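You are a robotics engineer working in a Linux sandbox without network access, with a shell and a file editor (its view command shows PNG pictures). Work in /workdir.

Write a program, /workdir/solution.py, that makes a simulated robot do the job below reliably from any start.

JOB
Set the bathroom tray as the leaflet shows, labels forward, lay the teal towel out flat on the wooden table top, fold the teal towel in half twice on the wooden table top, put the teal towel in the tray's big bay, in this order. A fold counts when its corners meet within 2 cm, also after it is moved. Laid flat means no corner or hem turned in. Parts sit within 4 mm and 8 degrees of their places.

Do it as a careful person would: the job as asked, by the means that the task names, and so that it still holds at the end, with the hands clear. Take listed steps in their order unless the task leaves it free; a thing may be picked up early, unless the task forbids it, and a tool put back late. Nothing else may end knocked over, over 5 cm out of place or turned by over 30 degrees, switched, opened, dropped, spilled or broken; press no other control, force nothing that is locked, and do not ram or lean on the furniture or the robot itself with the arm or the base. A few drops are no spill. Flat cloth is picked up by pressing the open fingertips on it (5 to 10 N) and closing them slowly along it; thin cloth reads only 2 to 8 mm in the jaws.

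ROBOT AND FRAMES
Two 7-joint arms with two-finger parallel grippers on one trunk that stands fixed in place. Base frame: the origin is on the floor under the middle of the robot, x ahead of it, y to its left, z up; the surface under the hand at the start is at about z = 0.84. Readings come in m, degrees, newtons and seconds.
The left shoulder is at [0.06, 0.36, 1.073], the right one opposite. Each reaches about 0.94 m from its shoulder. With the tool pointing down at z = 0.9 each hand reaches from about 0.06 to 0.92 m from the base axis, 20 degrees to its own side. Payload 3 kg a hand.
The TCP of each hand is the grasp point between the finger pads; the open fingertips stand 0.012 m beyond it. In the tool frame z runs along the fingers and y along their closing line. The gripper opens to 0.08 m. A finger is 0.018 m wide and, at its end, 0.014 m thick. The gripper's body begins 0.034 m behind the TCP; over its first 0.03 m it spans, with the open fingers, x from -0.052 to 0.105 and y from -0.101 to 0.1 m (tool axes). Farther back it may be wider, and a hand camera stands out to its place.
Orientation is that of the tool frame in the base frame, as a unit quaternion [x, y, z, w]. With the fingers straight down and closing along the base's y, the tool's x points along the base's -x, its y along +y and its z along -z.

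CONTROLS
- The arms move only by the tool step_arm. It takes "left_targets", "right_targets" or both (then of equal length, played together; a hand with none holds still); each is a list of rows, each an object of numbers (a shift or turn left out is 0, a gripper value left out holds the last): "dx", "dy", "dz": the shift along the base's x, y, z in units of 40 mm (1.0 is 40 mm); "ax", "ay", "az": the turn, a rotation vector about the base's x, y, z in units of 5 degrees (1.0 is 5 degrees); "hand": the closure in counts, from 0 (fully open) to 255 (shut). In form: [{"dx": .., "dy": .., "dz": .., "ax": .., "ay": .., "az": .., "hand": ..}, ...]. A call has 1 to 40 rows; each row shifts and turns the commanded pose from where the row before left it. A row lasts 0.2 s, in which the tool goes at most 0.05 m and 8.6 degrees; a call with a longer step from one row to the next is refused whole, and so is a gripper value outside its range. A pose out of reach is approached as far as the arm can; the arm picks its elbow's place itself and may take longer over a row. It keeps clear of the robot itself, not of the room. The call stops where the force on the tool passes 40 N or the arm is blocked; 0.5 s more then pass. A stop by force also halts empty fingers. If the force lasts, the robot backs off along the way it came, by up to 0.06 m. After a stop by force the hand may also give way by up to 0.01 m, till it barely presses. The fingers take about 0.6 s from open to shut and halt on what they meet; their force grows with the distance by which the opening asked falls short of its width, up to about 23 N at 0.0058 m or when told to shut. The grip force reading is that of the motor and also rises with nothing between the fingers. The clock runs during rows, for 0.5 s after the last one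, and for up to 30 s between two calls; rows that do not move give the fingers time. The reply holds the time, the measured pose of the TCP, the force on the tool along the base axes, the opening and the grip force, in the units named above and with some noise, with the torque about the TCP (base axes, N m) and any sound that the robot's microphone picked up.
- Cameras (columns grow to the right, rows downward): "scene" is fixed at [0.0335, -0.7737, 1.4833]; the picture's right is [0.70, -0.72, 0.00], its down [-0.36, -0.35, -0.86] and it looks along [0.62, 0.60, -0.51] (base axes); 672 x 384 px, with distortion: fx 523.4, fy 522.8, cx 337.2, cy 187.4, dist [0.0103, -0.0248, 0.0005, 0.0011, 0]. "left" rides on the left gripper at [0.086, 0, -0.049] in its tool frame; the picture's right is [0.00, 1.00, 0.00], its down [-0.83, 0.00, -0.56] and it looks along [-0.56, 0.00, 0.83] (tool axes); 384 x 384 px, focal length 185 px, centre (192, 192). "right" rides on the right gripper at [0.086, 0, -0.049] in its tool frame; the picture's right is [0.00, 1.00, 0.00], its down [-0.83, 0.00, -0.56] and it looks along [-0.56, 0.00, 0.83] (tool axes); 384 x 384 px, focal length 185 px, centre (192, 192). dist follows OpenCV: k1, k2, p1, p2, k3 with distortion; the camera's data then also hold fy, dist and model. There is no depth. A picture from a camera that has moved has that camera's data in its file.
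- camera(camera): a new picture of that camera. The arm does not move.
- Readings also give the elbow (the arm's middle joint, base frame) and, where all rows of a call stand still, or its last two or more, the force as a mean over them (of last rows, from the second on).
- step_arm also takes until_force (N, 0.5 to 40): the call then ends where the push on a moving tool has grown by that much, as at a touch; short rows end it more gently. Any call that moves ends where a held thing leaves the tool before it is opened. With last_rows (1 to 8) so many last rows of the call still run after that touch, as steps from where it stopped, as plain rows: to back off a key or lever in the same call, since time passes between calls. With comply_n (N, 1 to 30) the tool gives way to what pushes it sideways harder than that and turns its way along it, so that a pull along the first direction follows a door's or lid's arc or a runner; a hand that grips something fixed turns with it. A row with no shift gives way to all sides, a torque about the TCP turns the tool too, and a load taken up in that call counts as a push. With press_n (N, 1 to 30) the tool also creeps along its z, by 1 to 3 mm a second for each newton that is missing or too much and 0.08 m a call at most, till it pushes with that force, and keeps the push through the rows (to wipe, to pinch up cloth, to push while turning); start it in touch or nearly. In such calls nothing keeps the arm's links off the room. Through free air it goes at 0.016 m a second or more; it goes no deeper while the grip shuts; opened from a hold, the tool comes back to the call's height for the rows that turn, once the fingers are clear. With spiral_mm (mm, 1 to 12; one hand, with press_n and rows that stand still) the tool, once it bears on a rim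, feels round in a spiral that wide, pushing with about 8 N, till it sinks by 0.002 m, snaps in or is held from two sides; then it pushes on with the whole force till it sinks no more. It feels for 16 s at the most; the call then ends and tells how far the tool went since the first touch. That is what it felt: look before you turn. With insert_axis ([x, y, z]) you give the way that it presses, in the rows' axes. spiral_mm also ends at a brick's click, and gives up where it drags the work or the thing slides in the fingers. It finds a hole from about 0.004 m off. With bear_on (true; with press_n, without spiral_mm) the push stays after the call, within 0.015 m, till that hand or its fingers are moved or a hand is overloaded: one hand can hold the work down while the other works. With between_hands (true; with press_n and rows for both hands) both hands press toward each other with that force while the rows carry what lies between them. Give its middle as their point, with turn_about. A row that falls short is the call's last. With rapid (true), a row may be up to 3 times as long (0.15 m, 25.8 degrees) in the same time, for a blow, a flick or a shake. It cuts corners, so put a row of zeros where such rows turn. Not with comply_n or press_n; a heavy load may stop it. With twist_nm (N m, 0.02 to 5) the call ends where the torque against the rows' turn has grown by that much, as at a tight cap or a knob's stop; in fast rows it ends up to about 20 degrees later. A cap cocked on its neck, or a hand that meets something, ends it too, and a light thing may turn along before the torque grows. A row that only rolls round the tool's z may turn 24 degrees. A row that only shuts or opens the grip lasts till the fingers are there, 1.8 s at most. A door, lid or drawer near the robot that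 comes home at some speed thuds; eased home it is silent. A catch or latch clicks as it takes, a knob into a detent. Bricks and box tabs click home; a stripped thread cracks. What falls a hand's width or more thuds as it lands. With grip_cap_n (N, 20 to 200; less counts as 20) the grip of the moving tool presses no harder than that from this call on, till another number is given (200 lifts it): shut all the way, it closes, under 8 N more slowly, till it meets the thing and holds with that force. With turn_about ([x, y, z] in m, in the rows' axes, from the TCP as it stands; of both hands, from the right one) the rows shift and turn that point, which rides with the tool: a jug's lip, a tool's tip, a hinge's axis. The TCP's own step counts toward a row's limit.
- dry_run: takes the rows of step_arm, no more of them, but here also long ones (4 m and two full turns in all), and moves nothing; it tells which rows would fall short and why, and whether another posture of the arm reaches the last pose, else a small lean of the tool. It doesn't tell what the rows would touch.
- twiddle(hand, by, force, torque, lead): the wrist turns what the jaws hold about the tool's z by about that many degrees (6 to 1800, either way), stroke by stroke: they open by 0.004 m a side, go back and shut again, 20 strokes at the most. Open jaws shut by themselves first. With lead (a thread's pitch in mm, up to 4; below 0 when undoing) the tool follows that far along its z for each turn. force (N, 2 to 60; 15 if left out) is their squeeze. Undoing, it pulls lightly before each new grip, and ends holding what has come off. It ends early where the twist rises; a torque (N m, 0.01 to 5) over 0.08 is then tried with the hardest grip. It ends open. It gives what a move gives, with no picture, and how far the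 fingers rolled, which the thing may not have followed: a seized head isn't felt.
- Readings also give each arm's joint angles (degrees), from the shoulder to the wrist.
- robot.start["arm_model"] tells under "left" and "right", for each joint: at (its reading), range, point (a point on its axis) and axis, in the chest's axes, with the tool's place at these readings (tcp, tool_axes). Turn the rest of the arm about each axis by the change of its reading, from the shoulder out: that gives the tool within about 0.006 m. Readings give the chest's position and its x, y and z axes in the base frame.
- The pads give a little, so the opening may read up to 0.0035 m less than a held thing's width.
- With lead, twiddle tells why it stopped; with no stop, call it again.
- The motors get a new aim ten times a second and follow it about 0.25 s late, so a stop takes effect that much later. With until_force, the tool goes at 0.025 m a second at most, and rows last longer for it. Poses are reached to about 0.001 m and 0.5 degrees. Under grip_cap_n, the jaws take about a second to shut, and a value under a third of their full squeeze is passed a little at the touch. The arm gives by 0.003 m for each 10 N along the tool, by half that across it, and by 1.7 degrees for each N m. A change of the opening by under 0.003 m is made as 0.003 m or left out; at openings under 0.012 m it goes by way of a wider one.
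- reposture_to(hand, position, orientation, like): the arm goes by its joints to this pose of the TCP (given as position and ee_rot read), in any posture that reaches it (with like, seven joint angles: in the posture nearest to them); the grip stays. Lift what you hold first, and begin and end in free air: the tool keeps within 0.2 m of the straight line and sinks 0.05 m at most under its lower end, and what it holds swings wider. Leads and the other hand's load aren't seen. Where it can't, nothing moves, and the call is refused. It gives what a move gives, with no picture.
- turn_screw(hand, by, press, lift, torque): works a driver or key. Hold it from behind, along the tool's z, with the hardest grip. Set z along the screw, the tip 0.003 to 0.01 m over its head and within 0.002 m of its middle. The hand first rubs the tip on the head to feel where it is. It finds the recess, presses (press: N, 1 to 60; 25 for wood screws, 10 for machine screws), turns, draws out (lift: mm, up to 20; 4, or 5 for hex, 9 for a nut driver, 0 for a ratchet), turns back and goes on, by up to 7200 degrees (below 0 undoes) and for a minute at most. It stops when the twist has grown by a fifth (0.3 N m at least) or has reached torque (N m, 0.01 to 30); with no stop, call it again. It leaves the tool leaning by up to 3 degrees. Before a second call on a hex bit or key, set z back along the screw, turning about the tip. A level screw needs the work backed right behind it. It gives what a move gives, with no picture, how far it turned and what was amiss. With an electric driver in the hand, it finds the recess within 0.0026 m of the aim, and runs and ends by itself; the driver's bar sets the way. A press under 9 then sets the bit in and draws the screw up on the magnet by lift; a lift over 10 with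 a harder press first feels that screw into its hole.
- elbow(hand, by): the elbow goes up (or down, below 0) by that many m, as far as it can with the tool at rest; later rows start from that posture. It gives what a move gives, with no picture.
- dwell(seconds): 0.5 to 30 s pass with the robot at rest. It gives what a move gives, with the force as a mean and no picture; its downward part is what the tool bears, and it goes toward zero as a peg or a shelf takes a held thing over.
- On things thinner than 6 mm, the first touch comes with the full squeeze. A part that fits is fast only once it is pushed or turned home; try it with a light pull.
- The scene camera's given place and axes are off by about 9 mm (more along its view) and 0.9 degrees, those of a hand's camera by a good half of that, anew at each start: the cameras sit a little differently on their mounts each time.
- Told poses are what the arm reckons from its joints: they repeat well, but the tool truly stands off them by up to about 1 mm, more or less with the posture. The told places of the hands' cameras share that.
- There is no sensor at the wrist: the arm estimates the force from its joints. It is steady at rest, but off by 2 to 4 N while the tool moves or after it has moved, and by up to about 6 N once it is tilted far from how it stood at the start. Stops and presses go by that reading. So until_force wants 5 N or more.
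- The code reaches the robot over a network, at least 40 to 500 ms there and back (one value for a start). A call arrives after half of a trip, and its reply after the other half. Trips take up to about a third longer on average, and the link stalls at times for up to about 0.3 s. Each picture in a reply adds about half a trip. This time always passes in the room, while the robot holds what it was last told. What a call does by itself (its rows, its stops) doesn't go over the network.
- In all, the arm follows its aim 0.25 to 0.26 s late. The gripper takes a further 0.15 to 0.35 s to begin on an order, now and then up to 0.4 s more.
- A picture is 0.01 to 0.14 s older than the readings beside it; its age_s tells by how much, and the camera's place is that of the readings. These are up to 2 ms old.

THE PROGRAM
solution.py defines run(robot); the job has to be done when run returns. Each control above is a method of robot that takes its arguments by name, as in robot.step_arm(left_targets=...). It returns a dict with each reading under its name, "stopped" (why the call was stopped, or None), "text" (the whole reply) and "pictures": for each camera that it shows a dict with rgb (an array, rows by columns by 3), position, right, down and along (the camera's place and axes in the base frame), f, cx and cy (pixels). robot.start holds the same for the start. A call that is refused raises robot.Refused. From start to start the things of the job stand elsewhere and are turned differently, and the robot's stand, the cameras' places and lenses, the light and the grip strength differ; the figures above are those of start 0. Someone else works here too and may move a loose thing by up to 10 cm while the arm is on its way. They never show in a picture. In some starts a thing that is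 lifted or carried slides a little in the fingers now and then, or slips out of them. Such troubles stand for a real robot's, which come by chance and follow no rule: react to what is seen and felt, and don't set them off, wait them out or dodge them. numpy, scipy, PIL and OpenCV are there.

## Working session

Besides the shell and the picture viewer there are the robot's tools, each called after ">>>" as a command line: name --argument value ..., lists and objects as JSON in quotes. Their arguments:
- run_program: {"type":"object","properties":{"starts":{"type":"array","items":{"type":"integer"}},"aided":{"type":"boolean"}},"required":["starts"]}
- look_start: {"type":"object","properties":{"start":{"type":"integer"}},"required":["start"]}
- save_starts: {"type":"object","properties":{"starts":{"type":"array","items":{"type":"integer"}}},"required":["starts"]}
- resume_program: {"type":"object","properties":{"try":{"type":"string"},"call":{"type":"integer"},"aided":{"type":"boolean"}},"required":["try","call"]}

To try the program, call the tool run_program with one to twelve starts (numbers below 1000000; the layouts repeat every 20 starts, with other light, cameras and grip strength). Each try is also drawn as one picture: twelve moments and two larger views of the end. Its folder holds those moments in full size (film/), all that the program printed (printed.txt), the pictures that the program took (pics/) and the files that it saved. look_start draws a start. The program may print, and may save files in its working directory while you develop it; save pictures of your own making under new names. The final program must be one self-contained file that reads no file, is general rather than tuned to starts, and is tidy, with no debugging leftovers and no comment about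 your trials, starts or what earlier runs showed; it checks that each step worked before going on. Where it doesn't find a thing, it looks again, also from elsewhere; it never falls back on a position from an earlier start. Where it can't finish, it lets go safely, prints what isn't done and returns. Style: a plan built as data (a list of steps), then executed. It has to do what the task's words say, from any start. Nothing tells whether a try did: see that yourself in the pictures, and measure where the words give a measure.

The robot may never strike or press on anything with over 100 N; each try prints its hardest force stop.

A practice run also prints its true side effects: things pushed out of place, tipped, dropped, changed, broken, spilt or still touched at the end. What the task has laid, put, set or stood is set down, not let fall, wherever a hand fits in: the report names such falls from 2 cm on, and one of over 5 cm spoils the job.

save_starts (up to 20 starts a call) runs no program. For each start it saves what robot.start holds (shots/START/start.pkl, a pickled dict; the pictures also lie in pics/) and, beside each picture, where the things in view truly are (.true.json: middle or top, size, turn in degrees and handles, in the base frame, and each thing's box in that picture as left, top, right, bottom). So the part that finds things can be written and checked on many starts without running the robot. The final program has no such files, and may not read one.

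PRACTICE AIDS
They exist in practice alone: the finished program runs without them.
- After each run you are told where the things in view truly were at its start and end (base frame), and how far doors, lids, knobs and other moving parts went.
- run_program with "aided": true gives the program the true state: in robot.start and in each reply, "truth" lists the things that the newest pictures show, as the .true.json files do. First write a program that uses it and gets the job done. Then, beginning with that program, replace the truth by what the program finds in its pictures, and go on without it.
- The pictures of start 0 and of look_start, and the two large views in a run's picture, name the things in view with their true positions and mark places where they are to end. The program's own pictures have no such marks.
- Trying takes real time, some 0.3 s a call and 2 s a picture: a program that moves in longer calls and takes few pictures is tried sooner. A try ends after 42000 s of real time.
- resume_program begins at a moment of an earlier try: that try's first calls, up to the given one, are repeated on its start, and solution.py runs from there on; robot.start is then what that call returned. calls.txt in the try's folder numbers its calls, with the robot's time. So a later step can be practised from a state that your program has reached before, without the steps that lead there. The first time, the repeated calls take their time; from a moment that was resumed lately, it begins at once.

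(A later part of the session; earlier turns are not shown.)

```bash
cd /workdir; cat dev/towel.py
```

```text
# The towel when it lies flat, folded once, folded twice and in the bay.
FLAT = Shape(TOWEL_LENGTH, TOWEL_WIDTH, 0.004, 0.022)
STRIP = Shape(0.413, 0.144, 0.011, 0.019)
PACKET = Shape(0.203, 0.146, 0.016, 0.017)
STOWED = Shape(0.204, 0.145, 0.02, 0.026)
SHOULDER_ROOM = 0.28
# How far from the middle of the far hem the first fold ends, along that hem and short of it. It leaves the upper layer
# a little gathered, because that layer gains on the lower one in the second fold.
FIRST_FOLD_ENDS = {"left": (0.1405, 0.0375), "right": (0.1565, 0.0335)}
# How much farther a hand lays its corner for each degree that it has come to lean.
LEAN_THROW = 0.0003
# The ways of the hands: how far along, and how high over the table.
DRAG_ARC = ((0.04, 0.395), (0.13, 0.375), (0.20, 0.335), (0.28, 0.27), (0.33, 0.21))
LAY_ARC = ((-0.036, 0.3), (-0.036, 0.225), (0.055, 0.222), (0.125, 0.2), (0.195, 0.155), (0.25, 0.09), (0.28, 0.027))
# The same, by shares of the whole way.
FIRST_FOLD_ARC = ((0.1, 0.06), (0.45, 0.135), (0.6, 0.13), (0.9, 0.06), (1.0, 0.03))
SECOND_FOLD_ARC = ((0.08, 0.06), (0.42, 0.17), (0.6, 0.165), (0.9, 0.08), (1.0, 0.045))
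# The ways with the folded towel: how far toward its fold, and how high.
LIFT_ARC = ((0.01, 0.06), (0.03, 0.1), (0.1, 0.18), (0.13, 0.26))
STOW_ARC = ((0.22, 0.25), (0.22, 0.18), (0.15, 0.16), (0.1, 0.11), (0.06, 0.055), (0.04, 0.034), (0.0, 0.032))
# It is drawn this far past the bay's middle, and swings this far in behind the hand.
STOW_LEAD, STOW_SWING = 0.008, 0.01


@dataclass(frozen=True)
class Bite:
    """How the fingers take so many layers of the towel at a hem."""
    depth: float  # of the inner finger from the hem
    gap: float  # of the outer finger from the hem
    step: float  # how much higher the inner finger stands
    skim: int  # for how many eighths of its stroke the outer finger stays down on the table
    press: float
    thinnest: float  # the least opening at which they hold all the layers


ONE_LAYER = Bite(0.038, 0.012, 0.0, 0, 8.0, 0.0022)
TWO_LAYERS = Bite(0.047, 0.007, 0.007, 4, 11.0, 0.0068)
FOUR_LAYERS = Bite(0.07, 0.004, 0.0178, 3, 18.0, 0.0118)


@dataclass
class Pinch:
    """Where the open fingers are pressed on the cloth, which may lie higher by the doubt. A ploughing pinch keeps its inner finger still."""
    pose: np.ndarray
    opening: float
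    plough: np.ndarray = None
    bite: Bite = ONE_LAYER
    doubt: float = 0.0

    def rows(self, share):
        """The rows in which the fingers come to bear and shut, from this share of their opening on.

        The lower one skims the table till it has reached the cloth."""
        steps = 4 if self.plough is None else 8
        stroke, slope, rows = self.opening / steps, abs(tool_axes(self.pose)[2, 1]), [{}] * (1 + round(self.doubt / 0.002))
        for k in range(min(round((1.0 - share) * steps) + 1, steps), steps + 1):
            shift = np.array([0.0, 0.0, -slope / 2]) if self.plough is None else self.plough / 2 - (0.0, 0.0, slope * (k <= self.bite.skim))
            rows.append(Arms.row(self.pose, shifted(self.pose, *(shift * stroke))) | {"hand": counts(self.opening - k * stroke)})
        return [*rows, {}, {}]


@dataclass
class Grasp:
    """How both hands take the towel: their pinches and the corners by which these are aimed."""
    pinches: dict
    tips: dict
    twist: float = 0.0  # of the left hand against the line between the tips
    short: bool = False  # whether that line is a short hem

    def is_like(self, other):
        return other is not None and all(np.linalg.norm(self.pinches[hand].pose[:2] - other.pinches[hand].pose[:2]) < 0.06 for hand in HANDS)


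def on_table(p, opening):
    """The pose at which the open fingertips stand about this place, the lower one just over the table."""
    across, closing, along = tool_axes(p).T
    depth = FINGERTIP * abs(along[2]) + 0.009 * abs(across[2]) + (opening / 2 + 0.01) * abs(closing[2])
    return shifted(p, *(-FINGERTIP * along[:2]), TABLE + 0.0032 + depth - p[2])


def crowds(hand, p):
    """Whether the wrist comes close to the other arm's shoulder at this pose."""
    return np.linalg.norm((backed(p, 0.207)[:3] - SHOULDER[other_than(hand)])[:2]) < SHOULDER_ROOM


def eased(hand, p, along):
    """The pose, brought in reach; where the arm would be cramped by its own shoulder, it leans along this line."""
    p, toward = p.copy(), along * np.sign(along @ (SHOULDER[hand] - p[:3])[:2])
    for _ in range(18):
        if wrist_distance(hand, p) < WRIST_NEAR + 0.022:
            p[4:] += toward
    return in_reach(hand, p)


def corner_pinch(hand, corner, sense, yaw, lean=0.0):
    """A pinch across the hem that runs ahead of the corner (sense 1) or behind it (-1), at about this yaw."""
    along = corner.ahead if sense > 0 else corner.behind
    narrow = np.clip(corner.ahead @ corner.behind, 0.0, 0.5)
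    xy = corner.xy + (0.026 + 0.02 * narrow) * along + (0.013 - 0.005 * narrow) * sense * left_of(along)
    p = pose(xy, TABLE + 0.02, yaw + wrap(heading(along) - yaw, 180.0), lean * along)
    for _ in range(12):
        if crowds(hand, in_reach(hand, p)):
            p[4:] -= along * np.sign(along[0])
    return Pinch(on_table(eased(hand, p, along), 0.047), 0.047)


def top_pinch(hand, xy, yaw):
    """A pinch with both fingers on the cloth, which takes only its top layer."""
    return Pinch(on_table(in_reach(hand, pose(xy, TABLE + 0.02, yaw)), 0.04), 0.04, doubt=0.02)


def hem_pinch(hand, hem, inward, yaw, bite):
    """A pinch with one finger on the table outside the hem and the other on top of the layers."""
    opening = bite.depth + bite.gap
    tilt = math.degrees(math.asin(bite.step / (opening + 0.014)))
    p = pose(hem + inward * (bite.depth - bite.gap) / 2, TABLE + 0.02, yaw, inward * tilt)
    p = on_table(eased(hand, p, left_of(inward)), opening)
    closing = tool_axes(p)[:, 1]
    return Pinch(p, opening, closing * np.sign(closing[:2] @ inward), bite)


def hem_grasp(left, right, sense, short):
    """The grasp on the corners of a hem. The left hand pinches across the long hem, which it holds to the end, if it can do so upright."""
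    direction, twist = heading(right.xy - left.xy), 90.0 * short
    pinches = {"left": corner_pinch("left", left, -sense if short else sense, direction + twist),
               "right": corner_pinch("right", right, -sense, direction + 180.0, 18.0 * short)}
    if short and abs(tool_axes(pinches["left"].pose)[2, 1]) > 0.1:
        pinches["left"], twist = corner_pinch("left", left, sense, direction, 18.0), 0.0
    return Grasp(pinches, {"left": left.xy, "right": right.xy}, twist, short)


def fold_grasp(left, right):
    """The grasp on the near hem of the flat towel, a little inside its corners."""
    along, tips = unit(right - left), {"left": left, "right": right}
    return Grasp({hand: hem_pinch(hand, tip + SIDE[hand] * 0.05 * along, left_of(along), heading(along) + 180.0 * (hand == "right"), ONE_LAYER)
                  for hand, tip in tips.items()}, tips)


def top_grasp(cloth, left, right):
    """The grasp on the top layer just inside any two tips."""
    direction = heading(right.xy - left.xy)
    return Grasp({"left": top_pinch("left", cloth.spot_near(left.xy), direction),
                  "right": top_pinch("right", cloth.spot_near(right.xy), direction + 180.0)}, {})


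def arc(hand, start, end, shape):
    """Poses from one to the other at the heights of the shape."""
    return [in_reach(hand, pose(p, TABLE + z, p[3], p[4:])) for p, z in ((start + (end - start) * t, z) for t, z in shape)]


class TowelFolder:
    """Lays the towel out beside the tray, with its long side across the robot, folds it and puts it in the bay."""

    def __init__(self, arms, eyes, setter):
        self.arms, self.eyes, self.setter = arms, eyes, setter
        self.front = None
        self.view = None
        self.twists = {}
        self.last_grasp = self.lowest_tip = None
        self.misses = self.tows = 0

    # Seeing

    @property
    def side(self):
        """The y of the tray's side that faces the towel."""
        return placed(solid((TRAY_OUTLINE, 0.0)), self.setter.tray)[:, 1].min()

    def cloth(self, shape=FLAT):
        """The towel in the newest view from above, taken to be as high as this shape."""
        x = self.setter.tray[0]
        return Cloth(self.view, Chart((x - 0.3, self.side - 0.75), (x + 0.28, self.side + 0.22), 0.0015), TABLE + shape.height)

    def look(self, over=None):
        """Clears the hands and looks down on the towel, from other places too till all of it is in sight."""
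        x, self.view = self.setter.tray[0], None
        over = np.array([x + 0.06, self.side - 0.24]) if over is None else over
        for _ in range(3):
            self.rise()
            at = (min(over[0] + 0.044, x + 0.17), over[1])
            self.arms.travel({"left": REST["left"], "right": in_reach("right", pose(at, 1.16, 0.0, LOOK_DOWN))}, opening=0.08, rest=1)
            self.view = self.eyes.look("right")
            cloth = self.cloth()
            if cloth.is_whole:
                break
            over = np.array([cloth.outline[:, 0].max() - 0.07, cloth.middle[1]])
        if self.front is None:
            self.front = cloth.table_front()

    def close_look(self, hand, xy, radius):
        return Cloth(self.eyes.look(hand), Chart(xy - radius - 0.06, xy + radius + 0.06, 0.001), TABLE + FLAT.height)

    def is_over_table(self, xy, margin=0.005):
        """Whether the place is on the table's bare front part, at least the margin away from the tray."""
        return self.front + 0.008 < xy[0] < self.front + 0.35 and xy[1] < self.side - margin

    def tips(self, shape):
        """The towel's corners: near left, near right, far right and far left."""
        return np.array([corner.xy for corner in self.cloth(shape).quad()])

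    def lies(self, shape):
        return self.view is not None and self.cloth(shape).has_shape(shape) and all(map(self.is_over_table, self.tips(shape)))

    def lies_flat(self):
        """Whether the towel lies flat, and where the hands can get at its corners to fold it."""
        if not self.lies(FLAT):
            return False
        near_left, near_right, _, far_left = self.tips(FLAT)
        return (np.linalg.norm(far_left - SHOULDER["left"][:2]) < 0.94 and far_left[1] < self.side - 0.025
                and abs(heading(near_right - near_left) + 90.0) < 20.0 and self.allows(fold_grasp(near_left, near_right)))

    def lies_stowed(self):
        if self.view is None:
            return False
        bay, cloth = placed(solid((BAY_OUTLINE, 0.0)), self.setter.tray)[:, :2], self.cloth(STOWED)
        return cloth.has_shape(STOWED) and min(depth_inside(bay, xy) for xy in cloth.outline) > -0.009

    def off_tray(self, pinch):
        """The pose of the pinch, shifted if its fingers would graze the tray's side."""
        across, closing, _ = np.abs(tool_axes(pinch.pose)[1])
        over = pinch.pose[1] + closing * (pinch.opening / 2 + 0.024) + across * 0.011 - self.side
        return shifted(pinch.pose, dy=-over) if 0.0 < over < 0.02 else pinch.pose

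    def has_room(self, hand, pinch):
        """Whether the hand can get to this pinch without meeting the table, the tray or the leaflet behind the towel."""
        p, table = self.off_tray(pinch), block((self.front + 0.5, self.side, TABLE - 0.1, 0.0), (1.0, 2.0, 0.1))
        leaflet = block((self.front + 0.53, self.side - 0.385, TABLE, 0.0), (0.2, 0.44, 0.11))
        return (p[0] > self.front + 0.015 and np.linalg.norm(p[4:]) < 36.0 and reachable(hand, p) and pose_clearance(p, HAND_BODY, [table]) > 0.003
                and pose_clearance(p, hand_points(pinch.opening), [leaflet, *self.setter.blocks()]) > 0.002)

    def allows(self, grasp):
        return all(self.has_room(hand, pinch) for hand, pinch in grasp.pinches.items())

    # Handling

    def rise(self, hands=HANDS):
        low = {hand: self.arms.pose(hand) for hand in hands if self.arms.pose(hand)[2] < 0.99}
        if low:
            self.arms.move({hand: in_reach(hand, shifted(p, max(0.3 - p[0], 0.0), 0.0, 1.02 - p[2])) for hand, p in low.items()})

    def hover(self, pinches):
        """Brings the open hands over their pinches."""
        ways = {hand: [in_reach(hand, shifted(pinch.pose, dz=z)) for z in (0.17, 0.06)] for hand, pinch in pinches.items()}
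        self.arms.travel(ways, opening=next(iter(pinches.values())).opening, rest=1)
        for hand, way in ways.items():
            self.arms.check(hand, way[-1])

    def aim(self, pinches, tips):
        """Hovers, and shifts each pinch by as much as its corner turns out to lie elsewhere."""
        self.hover(pinches)
        for hand, tip in tips.items():
            pinches[hand].pose[:2] += self.close_look(hand, tip, 0.015).tip_offset(tip)

    def take_end(self, tip, hem, inward, bite):
        """The right hand pinches all layers of the folded towel near this tip, with one finger just outside the outermost."""
        pinch = hem_pinch("right", hem, inward, wrap(heading(inward) + 90.0, 180.0), bite)
        self.hover({"right": pinch})
        cloth = self.close_look("right", hem, 0.04)
        cloth.tip_offset(tip)
        shift = inward * cloth.hem_offset(hem, inward)
        pinch.pose[:2] += shift
        self.pinch({"right": pinch})
        return hem + shift

    def pinch(self, pinches):
        """Presses the fingertips on the cloth and closes them slowly."""
        bite = next(iter(pinches.values())).bite
        starts = {hand: backed(self.off_tray(pinch), pinch.doubt) for hand, pinch in pinches.items()}
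        self.arms.move({hand: [shifted(start, dz=0.025), start] for hand, start in starts.items()}, step=0.025)
        try:
            self.arms.play({hand: pinch.rows(1.0) for hand, pinch in pinches.items()}, press_n=bite.press)
        except Setback:
            # A hard spot under the closing fingers, or a pleat that slips between them, ends the call early.
            share = min(self.arms.width(hand) / pinch.opening for hand, pinch in pinches.items())
            if share > 0.5:
                self.arms.play({hand: pinch.rows(share) for hand, pinch in pinches.items()}, press_n=0.7 * bite.press)
            else:
                self.arms.grip(pinches, (0.0, 0.0))
        self.check_held(pinches, bite.thinnest)

    def check_held(self, hands, thinnest):
        for hand in hands:
            if not thinnest <= self.arms.width(hand) <= 0.03:
                raise Setback(f"the {hand} hand does not hold the towel as it should")

    def carry(self, ways, bite=ONE_LAYER, step=0.03):
        """Moves the hands with the towel, which thins a little in the fingers as it hangs."""
        for _ in range(3):
            self.arms.move(ways, step=step)
            self.check_held(ways, 0.8 * bite.thinnest)
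            misses = np.max([[self.arms.miss(hand, p)[0] for p in way] for hand, way in ways.items()], 0)
            if misses[-1] <= 0.015:
                return
            for hand in ways:
                self.arms.call("elbow", hand=hand, by=0.1)
            ways = {hand: way[np.argmin(misses):] for hand, way in ways.items()}
        raise Setback("the hands fell short with the towel")

    def release(self, goals, opening):
        """Opens the hands on their way to these poses, so that they stroke the cloth toward its hem and not back from it."""
        ways = {hand: np.linspace(self.arms.pose(hand), goal, 7) for hand, goal in goals.items()}
        self.arms.grip(goals, max(*map(self.arms.width, goals), 0.006) + 0.006)
        self.arms.play({hand: [Arms.row(a, b) | {"hand": counts(opening * share)} for a, b, share in zip(way, way[1:], (0.5, 0.7, 0.9, 1, 1, 1))]
                        for hand, way in ways.items()})

    def span(self, xy, z, direction, length, inward=0.0, back=0.0):
        """The poses in which the hands hold a hem that runs from the left one, at xy, in this direction."""
        along = towards(direction)
        return tuple(in_reach(hand, pose(xy + along * length * (hand == "right"), z, direction + self.twists[hand],
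                                         SIDE[hand] * inward * along - (back, 0.0))) for hand in HANDS)

    def carry_hem(self, spans, step=0.03):
        self.carry(dict(zip(HANDS, zip(*spans))), step=step)

    def hem_in_hand(self):
        """The direction and the distance from the left hand to the right one."""
        reach = (self.arms.pose("right") - self.arms.pose("left"))[:2]
        return heading(reach), np.linalg.norm(reach)

    # Laying flat

    def grasps(self, by_hems):
        """The grasps that the hands have room for: those on hems first, if they are wanted, then those on any two tips far apart."""
        cloth = self.cloth()
        is_open = cloth.area > 0.7 * TOWEL_LENGTH * TOWEL_WIDTH
        pairs = [(flaw, *order) for flaw, first, second in cloth.tip_pairs() for order in ((first, second, 1), (second, first, -1))
                 if self.is_over_table(first.xy, -0.01) and self.is_over_table(second.xy, -0.01)]
        hems, others = [], []
        for flaw, left, right, sense in pairs:
            direction, chord = heading(right.xy - left.xy), np.linalg.norm(right.xy - left.xy)
            short = chord < TOWEL_WIDTH + 0.025
            if by_hems and flaw < 3.9 and chord > 0.235 and -140.0 < direction < 10.0 and (short or is_open):
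                hems.append(hem_grasp(left, right, sense, short))
            if chord > 0.29 and abs(direction + 90.0) < 45.0:
                others.append((flaw / 2 + abs(chord - 0.405) / 0.02, len(others), top_grasp(cloth, left, right)))
        return filter(self.allows, (*hems, *(other[-1] for other in sorted(others))))

    def take(self, grasp):
        for hand in HANDS:
            self.arms.straighten(hand, ELBOW_OUT)
        if crowds("left", grasp.pinches["left"].pose):
            self.arms.travel({"right": in_reach("right", shifted(grasp.pinches["right"].pose, dz=0.17))}, rest=1)
            self.arms.straighten("right", ELBOW_WIDE)
        self.twists = {"left": grasp.twist, "right": 180.0}
        self.aim(grasp.pinches, grasp.tips)
        self.pinch(grasp.pinches)

    def take_corner(self, expected):
        """The right hand looks for a corner near this place and pinches it, while the left one keeps its hold; tells at which yaw."""
        for radius in (0.09, 0.11, 0.13):
            try:
                self.arms.travel({"right": pose(expected - (0.0, 0.09), 1.05, 45.0)}, opening=0.08, rest=1)
                corners = self.close_look("right", expected, radius).corners()
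                for corner, (sense, yaw) in itertools.product(corners, ((1, 0.0), (-1, 90.0))):
                    pinch = corner_pinch("right", corner, sense, yaw)
                    if np.linalg.norm(corner.xy - expected) < radius and self.has_room("right", pinch):
                        self.aim({"right": pinch}, {"right": corner.xy})
                        self.pinch({"right": pinch})
                        return yaw
            except Setback:
                self.arms.grip(["right"], 0.05)
                self.arms.move({"right": shifted(self.arms.pose("right"), dz=0.06)})
        raise Setback("the towel's far corner could not be taken")

    def drag_open(self):
        """With a short hem in the hands: draws the towel out toward the robot and gives the right hand its far left corner."""
        gathered = 0.022 * (self.twists["left"] != 0.0)
        y = self.side - 0.08 - gathered
        far = min(self.front + 0.36, SHOULDER["left"][0] + math.sqrt(0.88 ** 2 - (y - SHOULDER["left"][1]) ** 2))
        length = TOWEL_WIDTH - 0.057 - gathered / 3

        def at(back, z, direction=-88.0):
            return self.span(np.array([far - back, y]), TABLE + z, direction, length, 15.0)

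        direction, held = self.hem_in_hand()
        lifted = self.span(self.arms.pose("left")[:2] + 0.03 * left_of(towards(direction)), 1.0, direction, held, 18.0)
        self.carry_hem([lifted, at(0.12, 0.44, -75.0), at(0.03, 0.44, -85.0)], step=0.04)
        self.carry_hem([at(0.0, 0.43)], step=0.008)
        backs, heights = np.transpose(DRAG_ARC)
        last = far - max(self.front + 0.03, 0.315)
        brush = [at(back, np.interp(back, backs, heights)) for back in (*backs[backs < last - 0.01], last)]
        self.carry_hem([*brush, at(last, 0.05)])
        self.arms.grip(["right"], 0.05)
        self.arms.move({"left": pose((max(far - 0.41, 0.2), y + 0.02), TABLE + 0.025, self.arms.pose("left")[3], (0.0, -15.0)),
                        "right": shifted(self.arms.pose("right"), 0.02, -0.02, 0.06)})
        self.twists = {"left": self.twists["left"] - 90.0, "right": self.take_corner(np.array([far - 0.09, y + 0.03 + gathered]))}

    def hang_and_lay(self):
        """With a long hem in the hands: hangs the towel over the table's front, draws the hem taut and lays it away."""
        left, right = self.arms.pose("left"), self.arms.pose("right")
        direction, held = self.hem_in_hand()
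        hang = np.array([self.front + 0.008, self.side - 0.058])

        def at(x, z, length):
            return self.span(hang + (x, 0.0), TABLE + z, -90.0, length, back=max(0.343 - hang[0] - x, 0.0) * 320)

        if direction > -45.0:
            yaw, ahead = self.twists["right"], shifted(left, max(0.28 - left[0], 0.0), 0.0, 0.02)
            lift = [(left, pose(right[:2] - (0.0, 0.03), 0.98, yaw - 10.0)), (ahead, pose(ahead[:2] + min(held, 0.28) * towards(-45.0), 1.05, yaw - 45.0))]
        else:
            lift = [self.span(np.array([max(left[0] - 0.03, 0.35), left[1]]), 1.0, max(direction, -90.0), min(held, 0.33))]
        turning = self.span(np.array([max(hang[0], 0.36), hang[1]]), 1.18, -70.0, min(held, 0.29))
        self.carry_hem([*lift, turning, at(0.0, 0.34, min(held, 0.30))], step=0.045)
        self.arms.touch({"right": at(0.0, 0.34, 0.38)[1]}, 7, step=0.01)
        length = self.hem_in_hand()[1] - 0.008
        self.carry_hem([at(x, z, length) for x, z in LAY_ARC])
        beyond = {hand: in_reach(hand, shifted(self.arms.pose(hand), 0.04, SIDE[hand] * 0.01)) for hand in HANDS}
        self.release({hand: shifted(on_table(p, 0.04), dz=0.004) for hand, p in beyond.items()}, 0.04)

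    def tow(self):
        """Where no two tips can be taken: draws the towel along the table by one, so that it falls open another way."""
        cloth = self.cloth()
        tips = sorted((corner.xy for corner in cloth.corners()), key=lambda xy: xy[1] - xy[0] / 2)
        spots = [cloth.spot_near((np.clip(x, self.front + 0.04, self.front + 0.32), y)) for x, y in (*tips, cloth.middle)]
        pinches = [pinch for xy in spots if self.has_room("right", pinch := top_pinch("right", xy, 90.0))]
        if not pinches:
            raise Setback("the towel lies where it cannot be taken")
        pinch, self.tows = {"right": pinches[self.tows % len(pinches)]}, self.tows + 1
        self.hover(pinch)
        self.pinch(pinch)
        self.trail("right")

    def trail(self, hand):
        """Lifts the tip that the hand holds, trails the towel across the table from it and lets go."""
        here = self.arms.pose(hand)
        ends = [(0.16, 0.03), (0.14, 0.46)] if hand == "right" else [(0.3, 0.22), (0.05, 0.05)]
        start, end = (pose((self.front + x, self.side - y), 0.0, here[3]) for x, y in ends)
        way = arc(hand, start, end, ((0.0, 0.44), (0.35, 0.36), (0.75, 0.2), (1.0, 0.03)))
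        self.arms.move({hand: [shifted(here, max(0.3 - here[0], 0.0), 0.0, 0.03), *way]}, step=0.03)
        self.arms.grip([hand], 0.05)

    def lay_flat(self):
        """Lifts the towel and lays it out till it is flat. After misses in a row, or a grasp that did not help, it is taken in other ways."""
        for _ in range(6):
            if self.view is None:
                self.look()
            if self.lies_flat():
                self.tows = 0
                return
            grasps = self.grasps(by_hems=self.misses % 4 < 2) if self.misses % 4 < 3 else ()
            grasp = next((grasp for grasp in grasps if not grasp.is_like(self.last_grasp)), None)
            self.misses += 1
            if grasp:
                self.take(grasp)
                if grasp.short:
                    self.drag_open()
                self.hang_and_lay()
            else:
                self.tow()
            self.misses, self.last_grasp = 0, grasp
            self.look()

    # Folding

    def fold_once(self):
        """Both hands take the near corners over to the far ones."""
        near_left, near_right, far_right, far_left = self.tips(FLAT)
        grasp, along, middle = fold_grasp(near_left, near_right), unit(far_right - far_left), (far_left + far_right) / 2
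        self.aim(grasp.pinches, grasp.tips)
        self.pinch(grasp.pinches)
        ways = {}
        for hand, (aside, short) in FIRST_FOLD_ENDS.items():
            start, end = self.arms.pose(hand), middle - SIDE[hand] * aside * along - short * left_of(along)
            *way, last = arc(hand, start, pose(end, 0.0, start[3], start[4:]), FIRST_FOLD_ARC)
            ways[hand] = [*way, shifted(on_table(last, 0.05), *(LEAN_THROW * (start - last)[4:]), 0.0148)]
        self.carry(ways)
        self.arms.grip(HANDS, 0.05)
        self.lowest_tip = far_right
        self.look(middle - 0.034 * left_of(along))

    def fold_twice(self):
        """The right hand takes the strip's left end over to its right end."""
        near_left, _, far_right, far_left = self.tips(STRIP)
        along = unit(far_right - far_left)
        # The upper layer hides the lower one's corner; unless the towel has moved, that is where it was before the first fold.
        if self.lowest_tip is not None and np.linalg.norm(self.lowest_tip - far_right) < 0.015:
            far_right = self.lowest_tip
        self.take_end(far_left, far_left + 0.05 * unit(near_left - far_left), along, TWO_LAYERS)
        start = self.arms.pose("right")
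        end = pose(far_right - 0.0457 * along - 0.0433 * left_of(along), 0.0, start[3])
        self.carry({"right": arc("right", start, end, SECOND_FOLD_ARC)}, TWO_LAYERS)
        self.arms.grip(["right"], 0.06)
        # The open fingers pass on over the end, so that it cannot stay rolled back.
        self.arms.move({"right": shifted(self.arms.pose("right"), *(0.07 * along))}, step=0.014)
        self.look(end[:2] - 0.04 * along)

    def stow(self):
        """Lifts the folded towel by its open end and draws it over the tray's rim into the bay, which pulls all its layers taut."""
        near_left, near_right, far_right, far_left = tips = self.tips(PACKET)
        inward, across = unit(near_left + far_left - near_right - far_right), unit(near_right - far_right)
        hems, cloth = [far_right + distance * across for distance in (0.052, 0.06, 0.07)], self.cloth(PACKET)
        hem = next((xy for xy in hems if cloth.is_bare(xy - 0.022 * inward, 0.012)), hems[-1])
        hem = self.take_end(far_right, hem, inward, FOUR_LAYERS)
        start, bay = self.arms.pose("right"), self.setter.on_tray((*BAY_OUTLINE.mean(0), TRAY_FLOOR, 180.0))
        turn = wrap(bay[3] - heading(inward))
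        end = bay[:2] + turned(hem + (FOUR_LAYERS.depth - STOW_LEAD) * inward + STOW_SWING * across - tips.mean(0), turn)
        lift = [pose(start[:2] + back * inward, TABLE + z, start[3]) for back, z in LIFT_ARC]
        lay = [pose(end + back * towards(bay[3]), bay[2] + z, start[3] + turn) for back, z in STOW_ARC]
        self.arms.move({"right": lift[0]}, step=0.03)
        if self.arms.width("right") < FOUR_LAYERS.thinnest:
            self.release({"right": pose(start[:2] - 0.036 * inward, TABLE + 0.038, start[3])}, 0.05)
            raise Setback("a layer slipped from the fingers")
        self.carry({"right": lift[1:] + lay[:1]}, FOUR_LAYERS)
        self.carry({"right": lay[1:]}, FOUR_LAYERS, step=0.015)
        self.release({"right": shifted(lay[-1], *(-0.036 * towards(bay[3])))}, 0.05)
        self.look(bay[:2])

    def let_go(self):
        """After a setback: sets down on the table what the hands still hold of the towel, and looks at it."""
        holding = [hand for hand in HANDS if 0.0015 < self.arms.width(hand) < 0.025]
        if any(self.arms.pose(hand)[2] > TABLE + 0.07 or self.arms.pose(hand)[0] < self.front for hand in holding):
            hand, other = holding[-1], other_than(holding[-1])
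            self.arms.grip([other], 0.05)
            self.rise([other])
            self.setter.go(other, REST[other], 0.05)
            self.trail(hand)
        self.arms.grip(HANDS, 0.06)
        self.look()
```

```bash
cd /workdir; cat dev/dbgw.py dev/full.py dev/mk.sh; cat dev/dbgt.py | head -80
```

```text
def tw(s,tag):
    t=TR.get('teal towel'); a=s.arms
    log(' p%d'%NP[0],tag,'t%.0f'%a.now['time'],*([' '.join(mm(c) for c in t['own_corners']),t['lies_open']] if t else []))
def _after_look(s,r,*a,**k):
    a_=s.cloth().area; c=s.cloth(FLAT if a_>.075 else STRIP if a_>.048 else PACKET); Q=np.array([q.xy for q in c.quad()]); tw(s,'look')
    log('    quad',' '.join(mm(q) for q in Q),'sides',mm(np.linalg.norm(Q-np.roll(Q,-1,0),axis=1)),'bow %.0f area %.0f'%(1e3*max(abs(depth_inside(Q,xy)) for xy in c.outline),1e4*c.area),c.is_whole,'front %.3f side %.3f'%(s.front,s.side))
wrapm(TowelFolder,'look',_after_look)
wrapm(Cloth,'tip_offset',lambda s,r,xy: log('  p%d tip'%NP[0],mm(r),'true'+mm(min(xy+r-np.array(TR['teal towel']['own_corners'])[:,:2],key=np.linalg.norm)) if 'teal towel' in TR else ''))
wrapm(Cloth,'hem_offset',lambda s,r,xy,i: log('  p%d hem'%NP[0],mm(xy),'shift %.0f'%(1e3*r)))
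wrapm(TowelFolder,'check_held',None,lambda s,hs,*a: log('  held',*[s.arms.width(h) for h in hs],traceback.extract_stack()[-3].name,'t%.0f'%s.arms.now['time']))
for _n in ('drag_open','take_corner','hang_and_lay','tow','trail','fold_once','fold_twice','stow','let_go'): wrapm(TowelFolder,_n,None,lambda s,*a,_n=_n: log(_n.upper()))
wrapm(Arms,'touch',lambda s,r,p,f,**k: f==7 and log('  stretch',r,np.linalg.norm(s.pose('left')[:2]-s.pose('right')[:2])))
MOCK='m_start' in os.getcwd()
if MOCK:
    def _poly(kind,least=0.0045):
        def f(s,*a):
            r=s.arms.robot; r.front=x=s.setter.tray[0]-.185; y=s.side-.036; r.least=least
            R=lambda x0,x1,y0,y1:[(x0,y0),(x0,y1),(x1,y1),(x1,y0)]; b=s.setter.tray[:2]+(0,-.046)
            r.poly={'heap':[(x+.02,y-.18),(x+.2,y-.375),(x+.3,y-.28),(x+.27,y-.16),(x+.12,y-.09)],'drag':R(x-.07,min(x+.34,.62 if x<.3 else .7),y-.01,y-.3),'flat':R(x+.03,x+.32,y,y-.412),'strip':R(x+.175,x+.32,y,y-.412),'packet':R(x+.175,x+.32,y-.202,y-.412),'bay':R(b[0]-.105,b[0]+.105,b[1]+.072,b[1]-.072)}[kind]
        return f
    wrapm(TowelFolder,'lay_flat',None,_poly('heap')); wrapm(TowelFolder,'drag_open',None,_poly('drag')); wrapm(TowelFolder,'hang_and_lay',None,_poly('flat'))
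    wrapm(TowelFolder,'pinch',None,lambda s,*a: (k:={'fold_once':('strip',.005),'fold_twice':('packet',.009),'stow':('bay',.014)}.get(next((f.name for f in traceback.extract_stack() if f.name in ('fold_once','fold_twice','stow')),''))) and _poly(*k)(s))
wrapm(TowelFolder,'pinch',None,lambda s,P,*a: log('  pinch',*[np.round(p.pose*[1e3,1e3,1e3,1,1,1]).astype(int) for p in P.values()]))
wrapm(TowelFolder,'take',None,lambda s,g: log('TAKE','top' if g.pinches['left'].doubt else 'short' if g.short else 'long',*[mm(t.pose[:2]) for t in g.pinches.values()]))
wrapm(TowelFolder,'check_held',None,lambda s,hs,*a: any(s.arms.now[h+'_joint angles'][3]>166 for h in hs) and log('   CRAMPED',*[np.round(s.arms.now[h+'_joint angles']).astype(int) for h in hs],traceback.extract_stack()[-4].name))
def print(*a):
    log('>>',*a)
    import sys
    if sys.exc_info()[0] not in (None,Setback): log('BUG',traceback.format_exc())
_si=Setback.__init__
def _sinit(s,*a):
    _si(s,*a); log('   RAISE',[f.name+':%d'%f.lineno for f in traceback.extract_stack()[-6:-1] if f.name!='g'])
Setback.__init__=_sinit
wrapm(TraySetter,'check',lambda s,r,p: log('CHECK t%.0f/%.0f'%(s.arms.now['time'],time.time()-_t0),*[terr(p,s.seat(p)) for p in PARTS]))
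for _c in (TraySetter,TowelFolder): wrapm(_c,'let_go',None,lambda s: (log('   at',*[np.round(s.arms.pose(h)*[1e3,1e3,1e3,1,1,1]).astype(int) for h in HANDS],*[s.arms.width(h) for h in HANDS]),snap(s.arms,'fail')))
_mp=make_plan
def make_plan(*a):
    P=_mp(*a)
    for s in P[-4:]: s.tries=4
    return P
_c2=Arms.call
def _limit(s,c,**k):
    if time.time()-_t0>7000 and not MOCK: raise RuntimeError('real time is up')
    return _c2(s,c,**k)
Arms.call=_limit
_run=run
def run(robot):
    for t in robot.start.get('truth') or []: TR[t['name']]=t
    try: _run(robot)
    except Exception:
        log(traceback.format_exc())
        if MOCK: raise
    log('END real %.0f'%(time.time()-_t0))
#!/bin/bash
cd /workdir; cat dev/core.py dev/see.py dev/find.py dev/room.py dev/tray.py ${X:-} dev/dbg.py dev/dbgt.py "$@" > solution.py; python3 -m py_compile solution.py && wc -l solution.py
NM=dict(zip(PARTS,['shampoo refill','shower gel refill','body lotion refill','tooth mug','lemon soap','china soap dish','mug cover']))
_look=Eyes.look
def _dlook(s,hand):
    a=s.arms; p=a.call('camera',camera=hand)['pictures'][hand]; NP[0]+=1
    pickle.dump(dict(p,hand=hand,tcp=np.array(a.now[hand+'_position']),axes=a.axes(hand),width=a.width(hand),truth=dict(TR),mount=s.mounts.get(hand,np.zeros(6)),caller=traceback.extract_stack()[-2].name),open('p%03d.pkl'%NP[0],'wb'))
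    return View(p,a.now[hand+'_position'],a.axes(hand),a.width(hand),s.mounts.get(hand,np.zeros(6)))
Eyes.look=_dlook
def tplace(part):
    t=TR.get(NM[part])
    if t is None: return np.full(4,np.nan)
    return np.r_[t['centre'][:2],t['centre'][2]-part.height/2,t['yaw']-90*(part.kind=='bottle')]
def terr(part,p):
    if is_askew(p):
        t=TR.get(NM[part],{}); return 'ASKEW %.0f to %.0f true %s err %s'%(np.linalg.norm(p[4:]),heading(-p[4:]),t.get('tilt'),mm(placed(np.array([[0,0,part.height/2]]),p)[0]-t.get('centre',0)))
    e=p-tplace(part)
    if np.isnan(e[0]): return ''
    return mm(e[:3])+(' %.0f'%wrap(e[3],360 if part.kind=='bottle' else 180) if part.kind in('bottle','bar') else '')+(' TILT%s'%TR[NM[part]]['tilt'] if TR[NM[part]].get('tilt') else '')
def wrapm(cls,name,after=None,before=None):
    f=getattr(cls,name)
    def g(s,*a,**k):
        if before: before(s,*a,**k)
        r=f(s,*a,**k)
        if after: after(s,r,*a,**k)
        return r
    setattr(cls,name,g)
wrapm(TraySetter,'adopt',lambda s,r,views,part,*a: log(' p%d loc'%NP[0],part.name,terr(part,s.places[part]) if r else 'NOT FOUND'))
wrapm(TraySetter,'view_tray',lambda s,r,h: log('tray',h,s.tray,s.eyes.mounts[h]))
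wrapm(TraySetter,'approach',lambda s,t,w: log('t%.0f'%s.arms.now['time'],'TRANSFER',t.hand,t.part.name,'cost %.1f'%t.cost,'yaw %.0f->%.0f lean %.0f'%(t.take.pose[3],t.put.pose[3],np.linalg.norm(t.take.pose[4:]))+(' then %.0f'%np.linalg.norm(t.put.pose[4:]) if is_askew(s.places[t.part]) else ''),'to',mm(local(t.goal[:3],s.tray)[0])))
wrapm(TraySetter,'take',lambda s,r,t: log('  took w',s.arms.width(t.hand),np.round((s.arms.pose(t.hand)-t.take.pose)*[1e3,1e3,1e3,1,1,1],1)))
0 and wrapm(TraySetter,'follow_tray',lambda s,r,v: log('  follow',np.round((s.tray-s._t)*[1e3,1e3,1e3,1],1)),lambda s,v: setattr(s,'_t',s.tray))
wrapm(TraySetter,'lower',lambda s,r,hand,put,st: log('  landed',np.round((put-s._put)[:2]*1e3,1),np.round(r*1e3,1)))
wrapm(TraySetter,'carry',lambda s,r,t: setattr(s,'_put',r))
wrapm(Arms,'straighten',lambda s,r,h,p: s._j!=s.now[h+'_joint angles'] and log('  straighten',h,s._j,s.now[h+'_joint angles']),lambda s,h,p: setattr(s,'_j',s.now[h+'_joint angles']))
wrapm(TraySetter,'tap',lambda s,r,*a: log('  tap %.1f'%(r*1e3)))
```

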